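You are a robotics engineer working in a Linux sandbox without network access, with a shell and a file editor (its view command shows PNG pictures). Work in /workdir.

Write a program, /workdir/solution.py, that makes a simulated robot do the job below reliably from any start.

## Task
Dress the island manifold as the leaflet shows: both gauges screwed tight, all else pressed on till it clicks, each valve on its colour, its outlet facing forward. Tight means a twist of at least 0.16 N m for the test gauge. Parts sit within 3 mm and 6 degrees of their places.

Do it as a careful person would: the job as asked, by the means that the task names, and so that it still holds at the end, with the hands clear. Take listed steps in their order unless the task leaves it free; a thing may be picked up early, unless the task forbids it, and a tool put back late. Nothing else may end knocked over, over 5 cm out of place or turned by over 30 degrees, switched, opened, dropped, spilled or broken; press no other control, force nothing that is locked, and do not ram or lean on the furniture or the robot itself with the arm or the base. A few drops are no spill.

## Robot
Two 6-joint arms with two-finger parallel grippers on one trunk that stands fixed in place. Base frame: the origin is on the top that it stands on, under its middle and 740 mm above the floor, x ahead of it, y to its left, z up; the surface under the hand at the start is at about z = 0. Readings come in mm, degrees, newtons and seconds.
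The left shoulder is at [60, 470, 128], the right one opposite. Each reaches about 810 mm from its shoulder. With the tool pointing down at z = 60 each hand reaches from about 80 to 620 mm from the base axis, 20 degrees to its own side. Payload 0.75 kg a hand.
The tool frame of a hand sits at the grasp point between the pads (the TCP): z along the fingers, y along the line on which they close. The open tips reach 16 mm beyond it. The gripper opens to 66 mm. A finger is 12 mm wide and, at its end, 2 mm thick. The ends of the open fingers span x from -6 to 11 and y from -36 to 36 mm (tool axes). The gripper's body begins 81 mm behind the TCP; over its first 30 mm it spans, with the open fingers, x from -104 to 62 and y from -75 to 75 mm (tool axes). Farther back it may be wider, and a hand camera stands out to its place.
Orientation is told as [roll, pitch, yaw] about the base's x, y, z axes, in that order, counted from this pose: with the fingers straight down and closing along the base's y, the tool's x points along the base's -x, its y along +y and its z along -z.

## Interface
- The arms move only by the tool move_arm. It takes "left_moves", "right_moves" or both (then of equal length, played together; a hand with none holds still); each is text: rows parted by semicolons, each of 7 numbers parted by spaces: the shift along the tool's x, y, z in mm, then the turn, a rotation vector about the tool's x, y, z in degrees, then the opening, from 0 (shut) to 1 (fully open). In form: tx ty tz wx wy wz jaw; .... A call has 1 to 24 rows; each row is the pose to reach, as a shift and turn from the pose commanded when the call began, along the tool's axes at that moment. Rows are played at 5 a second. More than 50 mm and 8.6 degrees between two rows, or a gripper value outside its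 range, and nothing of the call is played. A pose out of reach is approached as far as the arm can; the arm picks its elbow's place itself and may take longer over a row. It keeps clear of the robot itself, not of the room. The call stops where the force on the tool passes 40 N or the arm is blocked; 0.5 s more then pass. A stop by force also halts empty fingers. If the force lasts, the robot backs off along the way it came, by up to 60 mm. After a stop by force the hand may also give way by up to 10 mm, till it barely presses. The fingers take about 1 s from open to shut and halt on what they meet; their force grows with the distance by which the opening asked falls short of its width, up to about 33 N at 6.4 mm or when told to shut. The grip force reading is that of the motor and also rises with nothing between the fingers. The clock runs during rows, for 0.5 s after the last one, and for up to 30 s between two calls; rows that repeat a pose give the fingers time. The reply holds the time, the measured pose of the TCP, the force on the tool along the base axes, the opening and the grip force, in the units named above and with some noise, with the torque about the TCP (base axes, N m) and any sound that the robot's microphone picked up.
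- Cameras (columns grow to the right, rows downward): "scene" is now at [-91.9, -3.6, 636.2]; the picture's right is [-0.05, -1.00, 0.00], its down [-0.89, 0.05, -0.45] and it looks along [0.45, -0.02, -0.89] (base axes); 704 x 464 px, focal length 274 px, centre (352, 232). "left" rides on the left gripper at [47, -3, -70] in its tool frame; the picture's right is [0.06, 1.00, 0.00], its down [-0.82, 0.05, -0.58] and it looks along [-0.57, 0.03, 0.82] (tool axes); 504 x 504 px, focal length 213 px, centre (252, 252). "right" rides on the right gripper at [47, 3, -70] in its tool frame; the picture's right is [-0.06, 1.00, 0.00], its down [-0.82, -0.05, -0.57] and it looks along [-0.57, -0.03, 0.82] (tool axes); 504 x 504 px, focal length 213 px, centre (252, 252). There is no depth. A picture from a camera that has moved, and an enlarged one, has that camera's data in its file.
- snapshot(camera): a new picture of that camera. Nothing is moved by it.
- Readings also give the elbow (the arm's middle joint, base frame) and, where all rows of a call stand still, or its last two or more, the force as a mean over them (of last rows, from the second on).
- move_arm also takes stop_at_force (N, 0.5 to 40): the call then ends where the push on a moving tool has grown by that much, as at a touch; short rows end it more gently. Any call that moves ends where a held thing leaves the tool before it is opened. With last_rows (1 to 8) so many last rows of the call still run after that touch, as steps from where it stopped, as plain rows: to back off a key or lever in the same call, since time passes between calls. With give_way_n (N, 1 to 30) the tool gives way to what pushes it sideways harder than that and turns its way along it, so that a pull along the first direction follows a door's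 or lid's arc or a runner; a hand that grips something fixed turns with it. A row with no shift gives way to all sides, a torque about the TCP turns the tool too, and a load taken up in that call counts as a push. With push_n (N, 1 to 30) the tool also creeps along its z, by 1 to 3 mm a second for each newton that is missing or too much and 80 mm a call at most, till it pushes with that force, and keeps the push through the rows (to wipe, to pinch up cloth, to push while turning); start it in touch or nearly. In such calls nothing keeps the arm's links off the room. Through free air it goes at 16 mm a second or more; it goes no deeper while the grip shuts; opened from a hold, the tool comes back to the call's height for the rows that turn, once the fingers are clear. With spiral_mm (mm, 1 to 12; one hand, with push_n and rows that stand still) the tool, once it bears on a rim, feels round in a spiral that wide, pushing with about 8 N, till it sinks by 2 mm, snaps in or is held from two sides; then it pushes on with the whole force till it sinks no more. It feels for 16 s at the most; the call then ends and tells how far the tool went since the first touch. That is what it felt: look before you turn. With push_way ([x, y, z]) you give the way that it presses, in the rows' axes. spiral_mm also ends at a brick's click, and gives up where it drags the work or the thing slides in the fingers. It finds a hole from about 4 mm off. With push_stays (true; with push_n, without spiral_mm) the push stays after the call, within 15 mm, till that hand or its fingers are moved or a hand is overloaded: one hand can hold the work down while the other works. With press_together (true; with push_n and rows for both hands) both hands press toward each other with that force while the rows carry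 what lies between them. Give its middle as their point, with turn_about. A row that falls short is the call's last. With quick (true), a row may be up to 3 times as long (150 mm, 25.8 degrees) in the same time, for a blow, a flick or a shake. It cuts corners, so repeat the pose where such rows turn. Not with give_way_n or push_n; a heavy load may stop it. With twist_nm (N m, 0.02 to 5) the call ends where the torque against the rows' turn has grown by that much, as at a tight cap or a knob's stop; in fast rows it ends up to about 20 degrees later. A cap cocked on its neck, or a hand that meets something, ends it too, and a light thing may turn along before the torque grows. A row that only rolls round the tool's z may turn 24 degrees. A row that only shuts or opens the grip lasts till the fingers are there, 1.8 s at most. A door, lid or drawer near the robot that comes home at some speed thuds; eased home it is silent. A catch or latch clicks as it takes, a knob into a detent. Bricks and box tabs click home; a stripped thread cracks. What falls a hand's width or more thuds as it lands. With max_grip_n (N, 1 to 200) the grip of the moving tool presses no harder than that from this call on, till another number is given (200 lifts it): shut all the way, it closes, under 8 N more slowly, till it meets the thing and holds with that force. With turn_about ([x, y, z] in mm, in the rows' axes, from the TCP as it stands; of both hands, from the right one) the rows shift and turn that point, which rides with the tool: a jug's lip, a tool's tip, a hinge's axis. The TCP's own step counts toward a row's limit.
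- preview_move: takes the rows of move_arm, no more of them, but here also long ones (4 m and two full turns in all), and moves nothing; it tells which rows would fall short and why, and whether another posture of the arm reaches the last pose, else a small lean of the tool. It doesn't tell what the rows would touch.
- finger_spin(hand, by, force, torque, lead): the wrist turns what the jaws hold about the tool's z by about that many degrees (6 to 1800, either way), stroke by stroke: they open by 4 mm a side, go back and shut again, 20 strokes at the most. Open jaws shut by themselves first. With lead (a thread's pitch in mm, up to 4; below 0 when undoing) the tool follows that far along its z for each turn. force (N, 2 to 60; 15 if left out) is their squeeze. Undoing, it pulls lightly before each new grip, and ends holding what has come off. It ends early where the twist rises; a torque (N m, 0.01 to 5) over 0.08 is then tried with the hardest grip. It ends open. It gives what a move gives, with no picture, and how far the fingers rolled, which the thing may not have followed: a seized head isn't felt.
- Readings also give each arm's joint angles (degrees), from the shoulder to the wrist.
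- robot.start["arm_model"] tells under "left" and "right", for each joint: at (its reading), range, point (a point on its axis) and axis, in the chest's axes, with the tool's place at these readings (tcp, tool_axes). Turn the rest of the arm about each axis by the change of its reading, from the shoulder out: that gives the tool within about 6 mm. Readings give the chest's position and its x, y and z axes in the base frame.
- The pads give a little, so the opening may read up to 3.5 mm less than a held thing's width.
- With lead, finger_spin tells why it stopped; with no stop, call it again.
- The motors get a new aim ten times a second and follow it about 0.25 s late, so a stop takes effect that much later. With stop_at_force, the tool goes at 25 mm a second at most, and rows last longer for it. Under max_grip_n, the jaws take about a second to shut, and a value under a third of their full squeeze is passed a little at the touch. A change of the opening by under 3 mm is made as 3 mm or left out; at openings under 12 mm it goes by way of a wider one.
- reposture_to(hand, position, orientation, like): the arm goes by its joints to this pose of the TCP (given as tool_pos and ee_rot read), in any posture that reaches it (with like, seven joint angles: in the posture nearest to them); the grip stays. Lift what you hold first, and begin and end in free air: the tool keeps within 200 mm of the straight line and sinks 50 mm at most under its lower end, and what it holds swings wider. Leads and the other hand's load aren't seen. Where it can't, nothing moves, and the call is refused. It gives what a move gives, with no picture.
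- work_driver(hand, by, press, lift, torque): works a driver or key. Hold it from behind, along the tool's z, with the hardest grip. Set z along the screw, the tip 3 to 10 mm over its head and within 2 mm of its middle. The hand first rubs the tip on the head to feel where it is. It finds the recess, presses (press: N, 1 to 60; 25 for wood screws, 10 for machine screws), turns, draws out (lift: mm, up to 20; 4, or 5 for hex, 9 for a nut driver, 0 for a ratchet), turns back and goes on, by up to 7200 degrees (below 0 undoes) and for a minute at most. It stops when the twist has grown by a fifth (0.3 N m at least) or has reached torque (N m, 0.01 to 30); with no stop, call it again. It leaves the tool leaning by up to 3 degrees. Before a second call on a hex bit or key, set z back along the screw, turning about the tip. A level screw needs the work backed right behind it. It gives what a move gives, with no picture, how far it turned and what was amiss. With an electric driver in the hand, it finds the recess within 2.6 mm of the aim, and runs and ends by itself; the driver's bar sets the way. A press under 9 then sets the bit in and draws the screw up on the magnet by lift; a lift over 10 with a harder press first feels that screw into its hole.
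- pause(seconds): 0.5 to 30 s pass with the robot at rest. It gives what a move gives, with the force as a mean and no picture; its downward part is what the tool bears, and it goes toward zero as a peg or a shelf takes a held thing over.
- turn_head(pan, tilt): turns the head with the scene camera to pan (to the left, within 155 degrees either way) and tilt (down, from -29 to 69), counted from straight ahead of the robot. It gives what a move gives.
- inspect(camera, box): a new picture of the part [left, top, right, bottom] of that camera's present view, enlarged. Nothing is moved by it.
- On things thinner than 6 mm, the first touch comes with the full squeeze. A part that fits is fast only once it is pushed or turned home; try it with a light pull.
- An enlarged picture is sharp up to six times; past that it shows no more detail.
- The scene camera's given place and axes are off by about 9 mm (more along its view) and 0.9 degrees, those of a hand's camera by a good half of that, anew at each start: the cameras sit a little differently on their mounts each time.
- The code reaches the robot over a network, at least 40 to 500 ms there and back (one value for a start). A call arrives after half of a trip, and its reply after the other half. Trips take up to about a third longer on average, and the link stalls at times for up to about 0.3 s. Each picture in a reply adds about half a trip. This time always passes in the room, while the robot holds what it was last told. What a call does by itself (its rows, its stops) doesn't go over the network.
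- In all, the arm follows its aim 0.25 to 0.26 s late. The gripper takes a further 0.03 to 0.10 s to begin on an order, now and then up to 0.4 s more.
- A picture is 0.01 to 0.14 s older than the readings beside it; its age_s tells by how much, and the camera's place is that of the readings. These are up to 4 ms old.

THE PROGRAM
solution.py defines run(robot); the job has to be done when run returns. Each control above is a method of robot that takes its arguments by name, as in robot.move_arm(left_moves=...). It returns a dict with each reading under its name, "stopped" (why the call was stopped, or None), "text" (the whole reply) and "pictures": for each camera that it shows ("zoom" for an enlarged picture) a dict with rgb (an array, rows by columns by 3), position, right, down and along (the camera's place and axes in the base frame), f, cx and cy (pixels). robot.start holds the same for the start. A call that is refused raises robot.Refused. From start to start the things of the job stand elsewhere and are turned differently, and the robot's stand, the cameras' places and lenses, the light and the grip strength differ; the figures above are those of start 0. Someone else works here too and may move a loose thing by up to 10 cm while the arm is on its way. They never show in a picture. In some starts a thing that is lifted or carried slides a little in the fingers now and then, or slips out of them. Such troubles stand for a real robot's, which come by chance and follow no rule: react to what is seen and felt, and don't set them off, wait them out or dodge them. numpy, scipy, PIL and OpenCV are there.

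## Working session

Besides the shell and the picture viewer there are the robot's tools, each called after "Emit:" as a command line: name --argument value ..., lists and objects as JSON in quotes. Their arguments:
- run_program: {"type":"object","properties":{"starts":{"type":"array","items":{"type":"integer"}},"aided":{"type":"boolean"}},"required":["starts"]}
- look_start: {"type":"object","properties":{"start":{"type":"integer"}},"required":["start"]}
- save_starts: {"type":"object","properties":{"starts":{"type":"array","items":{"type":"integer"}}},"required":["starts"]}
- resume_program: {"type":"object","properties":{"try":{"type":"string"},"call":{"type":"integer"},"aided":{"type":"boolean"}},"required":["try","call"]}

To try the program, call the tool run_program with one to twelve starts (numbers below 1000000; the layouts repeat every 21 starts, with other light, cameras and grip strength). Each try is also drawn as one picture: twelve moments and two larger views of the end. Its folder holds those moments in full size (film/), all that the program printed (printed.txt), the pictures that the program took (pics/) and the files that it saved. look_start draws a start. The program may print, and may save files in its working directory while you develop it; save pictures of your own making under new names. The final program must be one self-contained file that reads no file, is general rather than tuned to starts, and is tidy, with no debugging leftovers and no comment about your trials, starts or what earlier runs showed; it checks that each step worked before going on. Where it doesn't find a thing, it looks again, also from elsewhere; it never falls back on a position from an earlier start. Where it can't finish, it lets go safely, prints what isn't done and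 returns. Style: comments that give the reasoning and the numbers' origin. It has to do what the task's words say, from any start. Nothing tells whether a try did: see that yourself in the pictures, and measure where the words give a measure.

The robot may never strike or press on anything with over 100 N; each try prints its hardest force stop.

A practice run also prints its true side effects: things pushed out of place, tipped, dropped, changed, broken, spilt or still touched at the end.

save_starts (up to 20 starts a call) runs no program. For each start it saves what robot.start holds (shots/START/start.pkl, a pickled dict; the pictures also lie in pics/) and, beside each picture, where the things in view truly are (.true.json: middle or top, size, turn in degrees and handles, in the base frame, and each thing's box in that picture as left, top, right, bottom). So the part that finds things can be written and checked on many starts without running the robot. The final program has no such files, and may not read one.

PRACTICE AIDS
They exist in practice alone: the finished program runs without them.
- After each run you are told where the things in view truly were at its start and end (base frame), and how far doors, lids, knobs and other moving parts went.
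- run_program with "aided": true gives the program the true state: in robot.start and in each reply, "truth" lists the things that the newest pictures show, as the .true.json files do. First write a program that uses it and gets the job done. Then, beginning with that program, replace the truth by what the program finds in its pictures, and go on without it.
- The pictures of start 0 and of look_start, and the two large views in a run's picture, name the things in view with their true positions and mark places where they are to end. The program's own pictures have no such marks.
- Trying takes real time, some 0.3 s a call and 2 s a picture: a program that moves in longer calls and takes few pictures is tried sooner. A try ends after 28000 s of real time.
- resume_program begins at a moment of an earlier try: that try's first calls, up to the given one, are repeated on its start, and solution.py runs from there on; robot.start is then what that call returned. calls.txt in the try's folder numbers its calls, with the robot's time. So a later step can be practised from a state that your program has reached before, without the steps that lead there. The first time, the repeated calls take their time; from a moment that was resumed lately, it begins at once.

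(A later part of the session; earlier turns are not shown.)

View /workdir/pics/a.png

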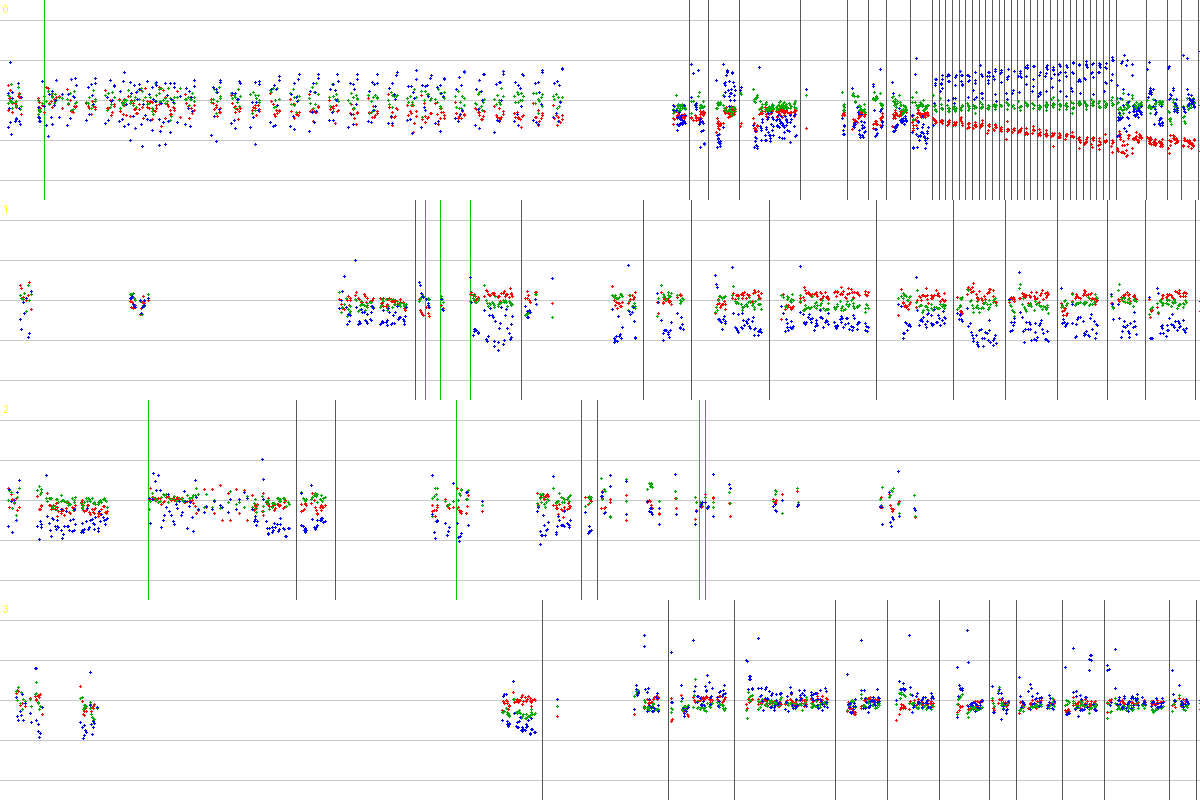

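```bash
cd /workdir; wc -l src/*.py; ls dev
```

```text
    91 src/a_geom.py
   136 src/b_shape.py
    42 src/b_solid.py
    28 src/c_colours.py
   149 src/c_things.py
   225 src/d_see.py
   119 src/e_body.py
   161 src/f_arm.py
   177 src/g_world.py
   132 src/h_measure.py
   178 src/i_find.py
   249 src/j_plan.py
   157 src/k_handle.py
   163 src/l_fit.py
   125 src/m_job.py
  2132 total
_src.py
ana.py
ba0.py
build.py
cal1.py
col0.py
cols.pkl
e1.py
e10.py
e11.py
e12.py
e13.py
e2.py
e3.py
e4.py
e5.py
e6.py
e7.py
e8.py
e9.py
eng.py
eng2.py
lib0.py
lib1.py
man1.pkl
man2.pkl
man3.pkl
mk.py
models.py
rec.py
t1.py
t10.py
t11.py
t12.py
t13.py
t14.py
t15.py
t2.py
t20.py
t21.py
t22.py
t3.py
t4.py
t5.py
t6.py
t7.py
t8.py
t9.py
t_cal.py
t_col.py
t_det.py
t_gmm.py
t_plan.py
tools.py
x1.py
x_survey.py
```

```bash
cd /workdir; cat src/a_geom.py src/b_shape.py src/b_solid.py
```

```text
import collections
import functools
import itertools

import cv2
import numpy as np
from scipy.optimize import least_squares
from scipy.spatial.transform import Rotation


class Trouble(Exception):
    """A step did not work out; the job makes the arms safe, looks again and tries anew."""


# --------------------------------------------------------------------------------------------------
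# Poses: 4 x 4 matrices, or stacks of them. Lengths are in mm, angles in degrees, forces in N.
# --------------------------------------------------------------------------------------------------

X, Y, Z = np.eye(3)
SAME = np.eye(4)
inv, norm = np.linalg.inv, np.linalg.norm


def shift(x=0.0, y=0.0, z=0.0):
    pose = np.zeros(np.broadcast(x, y, z).shape + (4, 4)) + SAME
    pose[..., 0, 3], pose[..., 1, 3], pose[..., 2, 3] = x, y, z
    return pose


def axis_turn(axis, angle):
    i, j = (axis + 1) % 3, (axis + 2) % 3
    pose = np.zeros(np.shape(angle) + (4, 4)) + SAME
    pose[..., i, i] = pose[..., j, j] = np.cos(np.radians(angle))
    pose[..., j, i] = np.sin(np.radians(angle))
    pose[..., i, j] = -pose[..., j, i]
    return pose


def rot_x(angle):
    return axis_turn(0, angle)


def rot_y(angle):
    return axis_turn(1, angle)


def rot_z(angle):
    return axis_turn(2, angle)


def from_step(step):
    """The pose of a step: a shift and a rotation vector, as in a row of move_arm."""
    step = np.asarray(step, float)
    pose = shift(*step.T[:3])
    pose[..., :3, :3] = Rotation.from_rotvec(step[..., 3:], degrees=True).as_matrix()
    return pose


def to_step(pose):
    return np.concatenate([pose[..., :3, 3], Rotation.from_matrix(pose[..., :3, :3]).as_rotvec(degrees=True)], -1)


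def carry(pose, points):
    points = np.asarray(points, float)
    return points @ np.swapaxes(pose[..., :3, :3], -1, -2) + (pose[..., None, :3, 3] if points.ndim > 1 else pose[..., :3, 3])


def unit(vector):
    return vector / np.maximum(norm(vector, axis=-1, keepdims=True), 1e-9)


def angle_between(a, b):
    return np.degrees(np.arccos(np.clip(np.sum(unit(a) * unit(b), -1), -1, 1)))


def bearing(x, y):
    return np.degrees(np.arctan2(y, x))


def wrap(angle):
    return (angle + 180) % 360 - 180


def grid(*ranges):
    return np.array(list(itertools.product(*ranges)), float)


def span(half, step):
    return np.arange(-round(half / step), round(half / step) + 1) * step


# --------------------------------------------------------------------------------------------------
# Shapes: solids of cones and prisms, each with a material, that rays can be cast on.
# --------------------------------------------------------------------------------------------------

WOOD, BOARD, BRASS, COPPER, STEEL, WHITE, BLACK, RED, BLUE, GREEN, YELLOW, OTHER = range(12)


def rectangle(x, y):
    return [(x[0], y[0]), (x[1], y[0]), (x[1], y[1]), (x[0], y[1])]


class Shape:
    def __init__(self, spacing):
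        self.spacing = spacing                  # between the sample points on an edge, mm
        self.cone_rows, self.prism_rows, self.edge_rows = [], [], []

    def turned(self, frame, *profile):
        """A turned surface about the frame's z: (radius, height), material, (radius, height), ..."""
        for (r0, h0), material, (r1, h1) in zip(profile[0::2], profile[1::2], profile[2::2]):
            h1 = h1 if abs(h1 - h0) > 0.01 else h0 + 0.01           # a flat ring is a very flat cone
            self.cone_rows.append([*frame[:3, 3], *frame[:3, 2], r0, h0, r1, h1, material])
        for radius, height in profile[0::2]:
            a = np.linspace(0, 2 * np.pi, int(6.3 * radius / self.spacing), endpoint=False)
            out = np.c_[np.cos(a), np.sin(a), 0 * a]
            self.edge_rows.append(np.c_[carry(frame, radius * out + height * Z), np.cross(Z, out) @ frame[:3, :3].T])
        return self

    def prism(self, frame, corners, low, high, material, top_corners=None):
        """A convex prism along the frame's z, tapered if top_corners differ; corners go round anticlockwise."""
        foot = carry(frame, [(*corner, low) for corner in corners])
        top = carry(frame, [(*corner, high) for corner in top_corners or corners])
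        sides, rise = np.roll(foot, -1, 0) - foot, top - foot
        normals = np.r_[unit(np.cross(sides, rise)), [-frame[:3, 2], frame[:3, 2]]]
        planes = np.c_[normals, np.sum(normals * np.r_[foot, [foot[0], top[0]]], 1)]
        middle = (foot + top).mean(0) / 2
        self.prism_rows.append((np.resize(planes, (8, 4)), [*middle, norm(np.r_[foot, top] - middle, axis=1).max(), material]))
        for start, way in [*zip(foot, sides), *zip(top, np.roll(top, -1, 0) - top), *zip(foot, rise)]:
            count = int(norm(way) / self.spacing)
            share = (np.arange(count)[:, None] + 0.5) / max(count, 1)
            self.edge_rows.append(np.c_[start + share * way, np.tile(unit(way), (count, 1))])
        return self

    def box(self, frame, x, y, z, material):
        return self.prism(frame, rectangle(x, y), *z, material)

    def hexagon(self, frame, across, low, high, material):
        """A flat faces the frame's x."""
        a = np.radians(np.arange(30, 390, 60))
        return self.prism(frame, across / 3 ** 0.5 * np.c_[np.cos(a), np.sin(a)], low, high, material)

    def done(self):
        self.cones = np.array(self.cone_rows, float).reshape(-1, 11)
        self.planes = np.array([row[0] for row in self.prism_rows]).reshape(-1, 8, 4)
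        self.edges = np.concatenate(self.edge_rows)
        r0, h0, r1, h1, material = self.cones[:, 6:].T
        balls = np.c_[self.cones[:, :3] + self.cones[:, 3:6] * (h0 + h1)[:, None] / 2,
                      np.hypot(np.maximum(r0, r1), (h1 - h0) / 2), material]
        self.balls = np.r_[balls, np.array([row[1] for row in self.prism_rows]).reshape(-1, 5)]
        low, high = self.edges[:, :3].min(0), self.edges[:, :3].max(0)
        self.middle, self.radius = (low + high) / 2, norm(high - low) / 2 + 2
        return self

    def cast(self, eye, rays):
        """Distance and material of the first hit of each unit ray; inf and WOOD for a miss."""
        depth, material = np.full(len(rays), np.inf), np.full(len(rays), WOOD)
        to_ball = self.balls[:, :3] - eye
        touch = np.sum(to_ball ** 2, 1) - self.balls[:, 3] ** 2
        ray, solid = np.nonzero(rays @ to_ball.T > np.where(touch > 0, np.sqrt(np.abs(touch)), -np.inf))
        on_cone = solid < len(self.cones)
        reach = np.empty(len(ray))
        with np.errstate(invalid="ignore", divide="ignore"):
            reach[on_cone] = cone_hits(self.cones[solid[on_cone]], eye, rays[ray[on_cone]])
            reach[~on_cone] = prism_hits(self.planes[solid[~on_cone] - len(self.cones)], eye, rays[ray[~on_cone]])
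        order = np.flatnonzero(np.isfinite(reach))
        order = order[np.argsort(-reach[order])]                    # the nearest hit is written last
        depth[ray[order]], material[ray[order]] = reach[order], self.balls[solid[order], 4]
        return depth, material

    def contour(self, eye):
        """Points and directions of all lines where an edge may show: corners, rims and cones' sides."""
        cones = self.cones[np.abs(self.cones[:, 9] - self.cones[:, 7]) > self.spacing / 2]
        origin, axis = cones[:, :3], cones[:, 3:6]
        r0, h0, r1, h1 = cones[:, 6:10].T[:, :, None]
        height = np.sum((eye - origin) * axis, 1, keepdims=True)
        radial = eye - origin - height * axis
        # A line of sight grazes the cone at this angle round its axis, counted from the eye's side.
        cos = (r0 + (r1 - r0) * (height - h0) / (h1 - h0)) / np.maximum(norm(radial, axis=1, keepdims=True), 1e-6)
        cos = np.clip(cos, -1, 1)
        count = np.ceil(np.abs(h1 - h0)[:, 0] / self.spacing).astype(int)
        index = np.repeat(np.arange(len(cones)), count)
        share = ((np.arange(len(index)) - (np.cumsum(count) - count)[index] + 0.5) / count[index])[:, None]
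        rows = [self.edges]
        for side in (-1, 1):
            out = cos * unit(radial) + side * np.sqrt(1 - cos ** 2) * np.cross(axis, unit(radial))
            start, way = origin + h0 * axis + r0 * out, (h1 - h0) * axis + (r1 - r0) * out
            rows.append(np.c_[start[index] + share * way[index], unit(way)[index]])
        rows = np.concatenate(rows)
        return rows[:, :3], rows[:, 3:]


def cone_hits(cones, eye, rays):
    offset, axis = eye - cones[:, :3], cones[:, 3:6]
    r0, h0, r1, h1 = cones[:, 6:10].T
    slope = (r1 - r0) / (h1 - h0)
    height, climb = np.sum(offset * axis, 1), np.sum(rays * axis, 1)
    radius = r0 + slope * (height - h0)
    a = 1 - climb ** 2 * (1 + slope ** 2)
    b = np.sum(offset * rays, 1) - height * climb - radius * slope * climb
    c = np.sum(offset ** 2, 1) - height ** 2 - radius ** 2
    roots = (-b + np.array([[-1], [1]]) * np.sqrt(b * b - a * c)) / a
    share = (height + roots * climb - h0) / (h1 - h0)
    return np.where((roots > 0) & (share >= 0) & (share <= 1), roots, np.inf).min(0)


def prism_hits(planes, eye, rays):
    closing = np.einsum("npk,nk->np", planes[..., :3], rays)
    reach = (planes[..., 3] - planes[..., :3] @ eye) / closing
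    enter = np.where(closing < 0, reach, -np.inf).max(1)
    leave = np.where(closing >= 0, reach, np.inf).min(1)
    return np.where((enter <= leave) & (enter > 0), enter, np.inf)


def cast_all(things, eye, rays):
    """The first hit on any of the (shape, pose) pairs: distance, material and the pair's index."""
    depth, material, owner = np.full(len(rays), np.inf), np.full(len(rays), WOOD), np.full(len(rays), -1)
    for index, (shape, pose) in enumerate(things):
        to_middle = carry(pose, shape.middle) - eye
        touch = to_middle @ to_middle - shape.radius ** 2
        near = np.flatnonzero(rays @ to_middle > (np.sqrt(touch) if touch > 0 else -np.inf))
        if len(near):
            reach, found = shape.cast(carry(inv(pose), eye), rays[near] @ pose[:3, :3])
            first = reach < depth[near]
            depth[near[first]], material[near[first]], owner[near[first]] = reach[first], found[first], index
    return depth, material, owner


# --------------------------------------------------------------------------------------------------
# Room: obstacles are plain solids, and what moves among them is a set of balls.
# --------------------------------------------------------------------------------------------------


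class Solid:
    """An obstacle: a box from z = low to high whose upright edges are rounded; with no width, a cylinder."""

    def __init__(self, pose, low, high, radius=0.0, half_x=0.0, half_y=0.0):
        self.pose, self.radius = pose @ shift(z=(low + high) / 2), radius
        self.half = np.array([half_x, half_y, (high - low) / 2])
        self.bounds = np.abs(self.pose[:3, :3]) @ (self.half + (radius, radius, 0))

    def moved(self, pose):
        return Solid(pose @ self.pose, -self.half[2], self.half[2], self.radius, *self.half[:2])

    def balls(self):
        """Small balls that line a cylinder's skin."""
        around, along = grid(range(0, 360, 45), np.linspace(-1, 1, int(self.half[2] / 10) + 2)).T
        skin = self.pose @ rot_z(around) @ shift(self.radius - 1, 0, along * (self.half[2] - 1))
        return np.c_[skin[:, :3, 3], np.full(len(skin), 1.5)]

    def distance(self, points):
        x, y, z = np.moveaxis(np.abs((points - self.pose[:3, 3]) @ self.pose[:3, :3]) - self.half, -1, 0)
        side = np.hypot(np.maximum(x, 0), np.maximum(y, 0)) + np.minimum(np.maximum(x, y), 0) - self.radius
        return np.hypot(np.maximum(side, 0), np.maximum(z, 0)) + np.minimum(np.maximum(side, z), 0)


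def box_solid(pose, x, y, z):
    return Solid(pose @ shift(np.mean(x), np.mean(y)), *z, 0, np.ptp(x) / 2, np.ptp(y) / 2)


def clearance(balls, solids, enough=30.0):
    """For each set of balls (sets by balls by 4), its least distance from the solids, up to enough."""
    least = np.full(len(balls), enough)
    low, high = (balls[..., :3] - balls[..., 3:]).min(1) - enough, (balls[..., :3] + balls[..., 3:]).max(1) + enough
    for solid in solids:
        middle = solid.pose[:3, 3]
        near = np.all((low < middle + solid.bounds) & (high > middle - solid.bounds), 1)
        if near.any():
            least[near] = np.minimum(least[near], (solid.distance(balls[near, :, :3]) - balls[near, :, 3]).min(1))
    return least
```

```bash
cd /workdir; cat src/c_colours.py src/c_things.py src/d_see.py
```

```text
# How each material looks, measured over pictures of all three cameras in varied light, as a few normal
# distributions each: weight; mean and spread of the three colour features; their correlations.
COLOURS = [
    (WOOD, 0.89, (0.401, 0.263, 0.00), (0.008, 0.007, 0.22), (-0.59, -0.43, 0.34)),
    (WOOD, 0.09, (0.380, 0.285, 0.32), (0.013, 0.014, 0.23), (-0.87, -0.55, 0.53)),
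    (WOOD, 0.02, (0.406, 0.258, -0.58), (0.012, 0.013, 0.28), (-0.83, -0.34, 0.37)),
    (BOARD, 0.90, (0.422, 0.239, -0.12), (0.010, 0.010, 0.30), (-0.76, -0.46, 0.41)),
    (BOARD, 0.10, (0.403, 0.260, -0.38), (0.045, 0.049, 0.57), (-0.99, -0.76, 0.77)),
    (BRASS, 0.47, (0.483, 0.152, -0.10), (0.016, 0.016, 0.27), (-0.87, -0.66, 0.59)),
    (BRASS, 0.40, (0.521, 0.126, -0.49), (0.034, 0.035, 0.28), (-0.95, -0.49, 0.47)),
    (BRASS, 0.13, (0.404, 0.236, 0.43), (0.043, 0.051, 0.31), (-0.96, -0.65, 0.56)),
    (COPPER, 0.94, (0.553, 0.160, -0.39), (0.039, 0.031, 0.34), (-0.97, -0.68, 0.67)),
    (COPPER, 0.06, (0.462, 0.228, -0.03), (0.070, 0.058, 0.58), (-0.97, -0.83, 0.77)),
    (STEEL, 0.80, (0.338, 0.331, 0.26), (0.016, 0.018, 0.34), (-0.91, -0.49, 0.47)),
    (STEEL, 0.20, (0.389, 0.277, -0.23), (0.026, 0.030, 0.35), (-0.94, -0.69, 0.71)),
    (WHITE, 0.83, (0.333, 0.336, 0.56), (0.009, 0.009, 0.25), (-0.69, -0.42, 0.41)),
    (WHITE, 0.17, (0.347, 0.320, 0.11), (0.022, 0.024, 0.51), (-0.94, -0.57, 0.57)),
    (BLACK, 0.73, (0.393, 0.274, -1.03), (0.026, 0.029, 0.35), (-0.96, -0.43, 0.41)),
    (BLACK, 0.27, (0.516, 0.205, -2.05), (0.077, 0.049, 0.46), (-0.93, -0.01, -0.18)),
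    (RED, 0.80, (0.586, 0.197, -0.16), (0.048, 0.029, 0.25), (-0.98, -0.59, 0.59)),
    (RED, 0.20, (0.607, 0.172, -0.68), (0.047, 0.026, 0.40), (-0.93, -0.50, 0.54)),
    (BLUE, 0.73, (0.199, 0.509, -0.06), (0.019, 0.022, 0.24), (-0.94, 0.20, -0.25)),
    (BLUE, 0.27, (0.244, 0.460, -0.42), (0.033, 0.039, 0.47), (-0.97, 0.25, -0.29)),
    (GREEN, 0.59, (0.252, 0.298, -0.36), (0.015, 0.010, 0.27), (-0.09, -0.03, 0.37)),
    (GREEN, 0.41, (0.290, 0.278, -0.52), (0.031, 0.021, 0.49), (-0.30, 0.31, 0.52)),
    (YELLOW, 0.89, (0.497, 0.117, 0.02), (0.026, 0.032, 0.38), (-0.91, -0.67, 0.46)),
    (YELLOW, 0.11, (0.431, 0.184, 0.45), (0.036, 0.042, 0.18), (-0.95, -0.27, 0.28)),
]
# --------------------------------------------------------------------------------------------------
# The things of the job. All sizes are measured from close pictures.
# A part's frame: the origin is in its mouth, z runs along its axis, x along a valve's outlet.
# The manifold's frame: the origin is under the board's middle, x points away from the outlets' side.
# --------------------------------------------------------------------------------------------------

FRONT, BACK, TUBE_Z, BOARD_TOP = -42, 42, 45.7, 18
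ELBOW_Y, NIPPLE_Y, STUB_Y = 150, 90, (25, -35, -95, -155)
ELBOW_TOP, NIPPLE_TOP, STUB_TOP = 89.6, 78.8, 87.4


def manifold_shape():
    shape = Shape(3).box(SAME, (-89, 89), (-200, 200), (0, BOARD_TOP), BOARD)
    for label in ((124.8, 174.9), (-115.1, 15)):
        shape.box(SAME, (-86.7, -69.5), label, (BOARD_TOP, BOARD_TOP + 0.2), WHITE)
    for x, ring, sleeves in ((FRONT, BLUE, (None, BLUE, GREEN, WHITE)), (BACK, RED, (None, RED, YELLOW, None))):
        tube = shift(x, 0, TUBE_Z) @ rot_x(-90)
        shape.turned(tube, (0, -182.4), COPPER, (15.2, -182.4), COPPER, (15.2, -173.3), COPPER, (13.9, -173.3), COPPER,
                     (13.9, 134), BRASS, (16.2, 134), BRASS, (16.2, 175.3), BRASS, (0, 175.3))
        for y in (119.5, -125.2):                                   # clamps on their rails
            shape.box(shift(x, y), (-24, 24), (-8, 8), (BOARD_TOP, BOARD_TOP + 10), OTHER)
            shape.turned(tube, (13.9, y - 6.5), STEEL, (15.2, y - 6.5), STEEL, (15.2, y + 6.5), STEEL, (13.9, y + 6.5))
        shape.turned(shift(x, ELBOW_Y), (16, TUBE_Z), BRASS, (16, 61.7), BRASS, (17.1, 62.7), BRASS, (17.1, 86.7), BRASS,
                     (15, 86.7), ring, (15, ELBOW_TOP), ring, (11.3, ELBOW_TOP), ring, (0, 77.6))
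        shape.hexagon(shift(x, NIPPLE_Y), 21.7, 55.7, 65.5, BRASS)
        shape.turned(shift(x, NIPPLE_Y), (7.8, 65.5), BRASS, (7.8, 77.3), BRASS, (4, NIPPLE_TOP), OTHER, (0, NIPPLE_TOP))
        for y, colour in zip(STUB_Y, sleeves):
            shape.turned(shift(x, y), (10.5, TUBE_Z), colour or COPPER, (10.5, 63.8), COPPER, (11.5, 63.8), COPPER, (11.5, 65.3),
                         COPPER, (7.6, 65.3), COPPER, (7.6, 86.6), COPPER, (6.8, STUB_TOP), COPPER, (6.05, STUB_TOP), BLACK,
                         (0, STUB_TOP))
            if colour:
                shape.turned(tube, (14.7, y - 16.4), colour, (14.7, y + 16.4))
                shape.box(shift(x, y, TUBE_Z), (-15, -14.8), (-17, 17), (-5.5, 5.5), WHITE)
    return shape.done()


MANIFOLD = manifold_shape()
MANIFOLD_SOLIDS = [box_solid(SAME, (-89, 89), (-200, 200), (0, BOARD_TOP))] + [
    solid for x in (FRONT, BACK) for solid in (
        Solid(shift(x, 0, TUBE_Z) @ rot_x(-90), -183, 176, 16.2), Solid(shift(x, ELBOW_Y), TUBE_Z, ELBOW_TOP, 17.1),
        Solid(shift(x, NIPPLE_Y), TUBE_Z, NIPPLE_TOP, 11), *(Solid(shift(x, y), TUBE_Z, STUB_TOP, 9) for y in STUB_Y))]

# The leaflet leans on a stand; its frame is under the middle of the sheet's foot.
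LEAFLET_SHEET = shift(z=3) @ rot_y(30)
LEAFLET = Shape(6).box(LEAFLET_SHEET, (0, 2), (-210, 210), (0, 302), WHITE).done()
LEAFLET_SOLIDS = [box_solid(LEAFLET_SHEET, (-3, 110), (-213, 213), (-3, 305))]

# The pipes stand in a wooden block; its frame is midway between them, y along their line.
PIPE_PITCH, PIPE_FOOT, BLOCK_TOP = 56, 6, 35
BLOCK = Shape(6).box(SAME, (-20, 20), (-50, 50), (0, BLOCK_TOP), BOARD).done()
BLOCK_SOLID = box_solid(SAME, (-21, 21), (-51, 51), (0, BLOCK_TOP + 1))


def push_fitting(collar, radius):
    """The profile that valves, arresters and the cap begin with: a socket and its release collar."""
    return (0, 12), collar, (8.2, 1), collar, (radius, 0), collar, (radius, 4.4), BRASS, (13.5, 4.4)


OUTLET = shift(z=35.8) @ rot_y(90)


def valve_shape(colour):
    return (Shape(1.2).turned(SAME, *push_fitting(colour, 12.6), BRASS, (13.5, 7.1), colour, (13.9, 7.1), colour, (13.9, 19.1),
                              BRASS, (13.5, 19.1), BRASS, (13.5, 20.2), BRASS, (11.2, 26), BRASS, (10, 26), BRASS, (10, 45.6))
            .hexagon(SAME, 20, 45.6, 51.8, BRASS).turned(SAME, (3.8, 51.8), STEEL, (3.8, 62.5), STEEL, (2.8, 63.7), STEEL, (0, 63.7))
            .turned(OUTLET, (6.2, 7), BRASS, (6.2, 18.1)).hexagon(OUTLET, 15.5, 18.1, 26.8, STEEL).done())


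def turned_shape(spacing, *profile):
    return Shape(spacing).turned(SAME, *profile).done()


def lying(height, middle, tilt, roll=0):
    """The pose of a part that lies on its side along x, with the point middle of its axis at that height."""
    return shift(z=height) @ rot_y(tilt) @ rot_z(roll) @ shift(z=-middle)


class Kind:
    """A kind of part.

    marks: the materials by which it is spotted. body: (from, to, radius) of cylinders that enclose it.
    rests: the ways it can rest on the bench, the usual ones (so many as usual) first.
    holds: heights on its axis where the pads may take it, best first; the first so many as fits serve to fit it."""

    def __init__(self, name, shape, marks, body, rests, usual, holds, fits, outlet=()):
        self.name, self.shape, self.marks, self.body = name, shape, marks, body
        self.rests, self.usual, self.holds, self.fits, self.outlet = rests, usual, holds, fits, outlet
        self.length, self.radius = body[-1][1], max(radius for _, _, radius in body)
        self.middle = shift(z=self.length / 2)
        self.solids = [Solid(SAME, *piece) for piece in body] + [Solid(OUTLET, *piece) for piece in outlet]
        self.balls = np.concatenate([solid.balls() for solid in self.solids])

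    def radius_between(self, low, high):
        return max([radius for start, end, radius in self.body if start < high and end > low], default=0)


def valve(name, colour):
    # On its side it leans on its outlet, to the left or to the right.
    rests = [lying(12.4, 33, 93, 83), lying(12.4, 33, 93, -83), SAME, lying(12.4, 33, 93, 180)]
    return Kind(f"{name} valve", valve_shape(colour), (colour, BRASS) if colour == YELLOW else (colour,),
                [(0, 21, 13.9), (21, 52, 11), (52, 63.7, 3.8)], rests, 3, (13, 17, 45), 3, [(0, 18, 6.2), (18, 26.8, 8.9)])


def handwheel(name, colour):
    shape = turned_shape(1.2, (0, 6), OTHER, (3.5, 0), colour, (8, 0), colour, (8, 7.5), colour, (16.9, 7.5), colour, (16.9, 16.2),
                         colour, (14.8, 18.7), colour, (5.45, 18.7), STEEL, (5.45, 19), STEEL, (0, 19))
    return Kind(f"{name} handwheel", shape, (colour,), [(0, 7.5, 8), (7.5, 19, 16.9)],
                [SAME, shift(z=19) @ rot_x(180), lying(12, 10, 40), lying(16.9, 12, 90)], 1, (12, 6.5), 1)


def pipe(name, colour):
    shape = turned_shape(2, (0, 0), OTHER, (8.5, 0), colour, (11.1, 0), colour, (11.1, 109.2), colour, (10.3, 110), colour,
                         (8.5, 110), OTHER, (0, 110))
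    return Kind(f"{name} pipe", shape, (colour,), [(0, 110, 11.1)], [shift(z=PIPE_FOOT), lying(11.1, 55, 90)], 1, (75, 45), 1)


GAUGE = Kind("gauge", turned_shape(
    1.8, (0, 8), OTHER, (7, 0), BRASS, (14.5, 0), BRASS, (14.5, 17), BRASS, (10, 17), BRASS, (10, 30.2), BLACK, (25.5, 30.2), BLACK,
    (25.5, 46.5), STEEL, (25.5, 50), STEEL, (23, 50), STEEL, (23, 47.5), WHITE, (2.3, 47.5), BLACK, (0, 47.5)),
    (WHITE, BRASS), [(0, 30, 14.5), (30, 50, 25.5)], [SAME, lying(20.4, 25, 70), shift(z=50) @ rot_x(180)], 1, (36, 12), 1)
ARRESTER = Kind("arrester", turned_shape(
    1.5, *push_fitting(WHITE, 13), BRASS, (13.5, 20.5), BRASS, (11.4, 27.5), BRASS, (12.2, 27.5), BRASS, (12.2, 32.3), BRASS,
    (11.4, 32.3), COPPER, (11.4, 48.3), WHITE, (11.4, 66.8), BLUE, (11.4, 71.5), WHITE, (11.4, 74.9), COPPER, (11.4, 86.1), COPPER,
    (8.6, 92), COPPER, (0, 93)),
    (WHITE, COPPER), [(0, 21, 13.5), (21, 93, 11.4)], [lying(12.5, 46.5, 92), SAME], 2, (63, 38, 12), 2)
CAP = Kind("cap", turned_shape(1.2, *push_fitting(STEEL, 12.8), BRASS, (13.5, 21.6), BRASS, (11.2, 28), BRASS, (10.3, 31.6), BRASS,
                               (0, 31.6)),
           (BRASS,), [(0, 22, 13.5), (22, 31.6, 11.2)], [SAME, lying(13.5, 16, 90), shift(z=31.6) @ rot_x(180)], 1, (14, 19), 2)
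BLUE_PIPE, RED_PIPE = pipe("blue", BLUE), pipe("red", RED)
BLUE_WHEEL, RED_WHEEL = handwheel("blue", BLUE), handwheel("red", RED)


class Seat:
    """A place on the manifold. pose: the part's when it is home; depth: how far it travels from the rim to there."""

    def __init__(self, kind, x, y, home, rim, on=None):
        self.kind, self.pose, self.depth, self.on = kind, shift(x, y, home) @ rot_z(180), rim - home, on
        self.name = f"{'front' if x == FRONT else 'back'} {kind.name}" + (f" on the {on.kind.name}" if on else "")


VALVE_SEATS = [Seat(valve(name, colour), x, STUB_Y[stub], 66, STUB_TOP) for name, colour, x, stub in (
    ("red", RED, BACK, 1), ("yellow", YELLOW, BACK, 2), ("blue", BLUE, FRONT, 1), ("green", GREEN, FRONT, 2), ("white", WHITE, FRONT, 3))]
# The leaflet's steps in their order. Within a step the back row goes first, so that no hand has to reach over a new part.
SEATS = [Seat(GAUGE, BACK, NIPPLE_Y, 66, NIPPLE_TOP), Seat(GAUGE, FRONT, NIPPLE_Y, 66, NIPPLE_TOP),
         Seat(RED_PIPE, BACK, ELBOW_Y, 66, ELBOW_TOP), Seat(BLUE_PIPE, FRONT, ELBOW_Y, 66, ELBOW_TOP),
         Seat(CAP, BACK, STUB_Y[3], 66, STUB_TOP), Seat(ARRESTER, BACK, STUB_Y[0], 66, STUB_TOP),
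         Seat(ARRESTER, FRONT, STUB_Y[0], 66, STUB_TOP), *VALVE_SEATS,
         *(Seat(RED_WHEEL if seat.pose[0, 3] == BACK else BLUE_WHEEL, *seat.pose[:2, 3], 118.5, 129.7, seat) for seat in VALVE_SEATS)]
KINDS = list(dict.fromkeys(seat.kind for seat in SEATS))
# --------------------------------------------------------------------------------------------------
# Seeing: a picture's colours are read as materials, and shapes are fitted to it.
# --------------------------------------------------------------------------------------------------

WOOD_TINT = np.array([1.0, 0.825, 0.635], np.float32)       # the bench top, measured against the leaflet's white
BIN_LOW, BIN_STEP, BIN_COUNT = np.array([0.05, 0.0, -2.6]), np.array([0.008, 0.008, 0.15]), np.array([96, 90, 26])


def colour_features(colour):
    """Share of red, share of blue and log brightness. The small floor calms the grain in dark pixels."""
    total = colour.sum(-1) + 0.09
    return np.stack([(colour[..., 0] + 0.03) / total, (colour[..., 2] + 0.03) / total, np.log(total / 2.55)], -1)


def colour_bins(colour):
    cell = np.clip(((colour_features(colour) - BIN_LOW) / BIN_STEP).astype(np.int32), 0, BIN_COUNT - 1)
    return (cell[..., 0] * BIN_COUNT[1] + cell[..., 1]) * BIN_COUNT[2] + cell[..., 2]


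def likelihood_table():
    """Log likelihood of each colour bin under each material. WOOD and OTHER stand for any background."""
    centres = BIN_LOW + (np.indices(BIN_COUNT).reshape(3, -1).T + 0.5) * BIN_STEP
    density = np.zeros((OTHER + 1, len(centres)))
    for material, weight, mean, spread, (a, b, c) in COLOURS:
        covariance = np.outer(spread, spread) * [[1, a, b], [a, 1, c], [b, c, 1]]
        square = np.sum((centres - mean) @ inv(covariance) * (centres - mean), 1)
        density[material] += weight * np.exp(-square / 2) / np.sqrt(np.linalg.det(2 * np.pi * covariance))
    clutter = density[:OTHER].mean(0)
    density[WOOD] = density[OTHER] = 0.8 * density[WOOD] + 0.1 * density[BOARD] + 0.05 * density[BLACK] + 0.05 * clutter
    return np.log(density + 0.15).astype(np.float32)


LIKELIHOOD = likelihood_table()
LIKELIEST = LIKELIHOOD.argmax(0)
EVIDENCE = np.clip(LIKELIHOOD - LIKELIHOOD[WOOD], -2, 2) / 2     # for a material against the background, -1 to 1


def camera_pose(picture):
    axes = np.array([picture["right"], picture["down"], picture["along"]], float).T
    return from_step([*picture["position"], *Rotation.from_matrix(axes).as_rotvec(degrees=True)])


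class View:
    """A picture, where it was taken from, and the robot's own parts that may stand in it."""

    def __init__(self, picture, pose, wood_rgb, screens=()):
        self.pose, self.screens = pose, list(screens)
        self.focal, self.centre = picture["f"], np.array([picture["cx"], picture["cy"]]) - 0.5
        self.colour = cv2.GaussianBlur(picture["rgb"].astype(np.float32), (0, 0), 0.7) * (WOOD_TINT / np.float32(wood_rgb))
        self.size = np.array(self.colour.shape[1::-1])
        self.bins = colour_bins(self.colour)
        self.uncover()

    @property
    def eye(self):
        return self.pose[:3, 3]

    def project(self, points):
        local = (points - self.eye) @ self.pose[:3, :3]
        return self.focal * local[..., :2] / np.maximum(local[..., 2:], 1e-3) + self.centre

    def rays(self, pixels):
        return unit(np.c_[(pixels - self.centre) / self.focal, np.ones(len(pixels))]) @ self.pose[:3, :3].T

    def holds(self, pixels, margin=0):
        return np.all((pixels >= margin) & (pixels <= self.size - 1 - margin), -1)

    def on_level(self, pixels, height):
        rays = self.rays(pixels)
        return self.eye + rays * (height - self.eye[2]) / np.minimum(rays[:, 2:], -1e-3)

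    def cover(self, things, nearer=0):
        """Note, for every fourth pixel, how far away the things block the sight."""
        columns, rows = np.meshgrid(*(np.arange(2, size + 2, 4) for size in self.size))
        depth, _, _ = cast_all(things, self.eye, self.rays(np.c_[columns.ravel(), rows.ravel()] - 0.5))
        self.depth = np.minimum(self.depth, depth.reshape(rows.shape) - nearer)

    def uncover(self):
        self.depth = np.full((self.size[::-1] + 3) // 4, np.inf)

    def per_mm(self, point):
        return self.focal / max((point - self.eye) @ self.pose[:3, 2], 20)


def placed(group, pose):
    return [(shape, pose @ local) for shape, local in group]


def expected_edges(things, view, others):
    """Where edges between two materials should show: points, picture normals and both materials."""
    points, ways = [], []
    for shape, pose in things:
        local, way = shape.contour(carry(inv(pose), view.eye))
        points.append(carry(pose, local))
        ways.append(way @ pose[:3, :3].T * shape.spacing)
    points, ways = np.concatenate(points), np.concatenate(ways)
    pixels = view.project(points)
    along = view.project(points + ways) - pixels
    # Samples closer than 3 px tell nothing new: thin them out evenly.
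    keep = view.holds(pixels, 4) & (np.arange(len(points)) * 0.618034 % 1 < norm(along, axis=1) / 3)
    points, pixels, normals = points[keep], pixels[keep], unit(along[keep] @ [[0, 1], [-1, 0]])
    beside = pixels[:, None] + normals[:, None] * np.array([-2.2, -0.6, 0.6, 2.2])[:, None]
    hits = cast_all(things + others + view.screens, view.eye, view.rays(beside.reshape(-1, 2)))
    depth, material, owner = (values.reshape(-1, 4) for values in hits)
    material[material == OTHER] = WOOD
    front = np.where(depth[:, 1] < depth[:, 2], 1, 2)[:, None]
    distance = norm(points - view.eye, axis=1)
    shows = ((np.abs(np.take_along_axis(depth, front, 1)[:, 0] - distance) < 2 + 6 * np.sqrt(distance / view.focal))
             & (np.take_along_axis(owner, front, 1)[:, 0] < len(things)) & (depth.min(1) > distance - 14)
             & (material[:, 0] == material[:, 1]) & (material[:, 2] == material[:, 3]) & (material[:, 1] != material[:, 2]))
    return points[shows], normals[shows], material[shows, 1:3]


def find_edges(view, pixels, normals, materials, reach):
    """Search up to reach px along each normal for a colour step between the two materials; NaN for none."""
    steps = np.arange(-reach - 3, reach + 4)
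    line = pixels[:, None] + normals[:, None] * steps[:, None]
    aside = (normals @ [[0, 1.2], [-1.2, 0]])[:, None]
    colour = sum(cv2.remap(view.colour, np.float32(line + side * aside), None, cv2.INTER_LINEAR,
                           borderMode=cv2.BORDER_REPLICATE) for side in (-1, 0, 1)) / 3
    bins = colour_bins(colour)
    vote = np.clip(LIKELIHOOD[materials[:, :1], bins] - LIKELIHOOD[materials[:, 1:], bins], -2, 2) / 2
    before = (vote[:, :-6] + vote[:, 1:-5]) / 2
    after = (vote[:, 5:-1] + vote[:, 6:]) / 2
    slope = norm(colour[:, 2:] - colour[:, :-2], axis=2)
    left, here, right = slope[:, 1:-3], slope[:, 2:-2], slope[:, 3:-1]
    score = before - after + here / (here.max(1, keepdims=True) + 0.02) - 0.7 * (steps[3:-3] / reach) ** 2
    score[(here < left) | (here < right) | (here < 0.04) | (before - after < 0.7)] = -np.inf
    rows, best = np.arange(len(pixels)), score.argmax(1)
    left, here, right = left[rows, best], here[rows, best], right[rows, best]
    offset = best - reach + 0.5 * (left - right) / np.minimum(left - 2 * here + right, -1e-6)
    return np.where(np.isfinite(score[rows, best]), offset, np.nan)


class Fit:
    """pose; share of the expected edges that were found in place; their number; the step's covariance."""

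    def __init__(self, pose, share, count, covariance):
        self.pose, self.share, self.count, self.covariance = pose, share, count, covariance

    @property
    def doubt(self):
        return np.sqrt(np.diag(self.covariance))


def fit_edges(group, pose, views, others, frame, sigma, reaches, centre=None):
    """Move a rigid group of shapes from pose till its edges lie on those in the views.

    The group is expected at centre (pose if left out), give or take sigma: three shifts along and three
    turns about the axes of frame. reaches are the search lengths of the rounds, in mm at the group."""
    centre = pose if centre is None else centre
    step = to_step(inv(frame) @ pose @ inv(centre) @ frame)
    prior = np.diag(1 / np.square(sigma, dtype=float))
    information, share, count = prior, 0.0, 0
    for reach_mm in reaches:
        found, expected = [], 0
        for view in views:
            points, normals, materials = expected_edges(placed(group, pose), view, others)
            if len(points) < 6:
                continue
            pixels = view.project(points)
            scale = view.focal / np.median(norm(points - view.eye, axis=1))
            reach = int(np.clip(np.ceil(reach_mm * scale), 2, 40))
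            offset = find_edges(view, pixels, normals, materials, reach)
            hit = np.isfinite(offset)
            expected += len(points)
            # An edge is good to half a pixel, and the shapes to 0.12 mm.
            found.append((view, carry(inv(pose), points[hit]), normals[hit], np.sum(pixels * normals, 1)[hit] + offset[hit],
                          np.hypot(0.5, 0.12 * scale), reach))
        if not expected:
            break
        for tighten in (2, 3, 5, 8):
            moved = frame @ from_step(step)
            information, pull, count = prior.copy(), -prior @ step, 0
            for view, local, normals, target, noise, reach in found:
                points = carry(pose, local)
                miss = target - np.sum(view.project(points) * normals, 1)
                seen = (points - view.eye) @ view.pose[:3, :3]
                slope = np.c_[normals, -np.sum(normals * seen[:, :2], 1) / seen[:, 2]] * view.focal / seen[:, 2:]
                slope = slope @ view.pose[:3, :3].T @ frame[:3, :3]
                jacobian = np.c_[slope, np.radians(np.cross((points - moved[:3, 3]) @ frame[:3, :3], slope))]
                width = max(reach / tighten, 1.3 * noise)
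                # Neighbouring samples err alike: count about four as one.
                weight = 1 / (1 + (miss / width) ** 2) ** 2 / (4 * noise ** 2)
                information += jacobian.T @ (jacobian * weight[:, None])
                pull += jacobian.T @ (weight * miss)
                count += np.sum(np.abs(miss) < 2.5 * noise)
            step = step + np.linalg.solve(information, pull)
            pose = frame @ from_step(step) @ inv(frame) @ centre
        share = count / expected
    return Fit(pose, share, count, np.linalg.inv(information))


def skin(shape, eye, rays_across):
    """Points spread evenly over the shape as seen from eye, their materials and the mm2 that each stands for."""
    way = unit(shape.middle - eye)
    across = unit(np.cross(way, np.eye(3)[np.abs(way).argmin()]))
    pitch = 2.2 * shape.radius / rays_across
    cells = grid(span(1.1 * shape.radius, pitch), span(1.1 * shape.radius, pitch))
    rays = unit(shape.middle + cells[:, :1] * across + cells[:, 1:] * np.cross(way, across) - eye)
    depth, material = shape.cast(eye, rays)
    keep = np.isfinite(depth) & (material != OTHER) & (material != BOARD)
    return eye + rays[keep] * depth[keep, None], material[keep], pitch ** 2


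@functools.cache
def far_skin(shape, direction):
    return skin(shape, shape.middle + 500 * unit(np.array(direction)), 20)


def skin_in_view(shape, pose, view):
    """The same for a small thing, in the base frame; kept for directions some 14 degrees apart."""
    direction = unit(carry(inv(pose), view.eye) - shape.middle)
    points, materials, area = far_skin(shape, tuple(np.round(4 * direction)))
    return carry(pose, points), materials, area


def evidence(view, points, materials):
    """For each point, how much its pixel speaks for its material (0 where it can't be seen), and whether it can."""
    pixels = view.project(points)
    column, row = np.moveaxis(np.clip(pixels + 0.5, 0, view.size - 1).astype(int), -1, 0)
    shows = view.holds(pixels) & (norm(points - view.eye, axis=-1) < view.depth[row // 4, column // 4] + 3)
    return EVIDENCE[materials, view.bins[row, column]] * shows, shows
```

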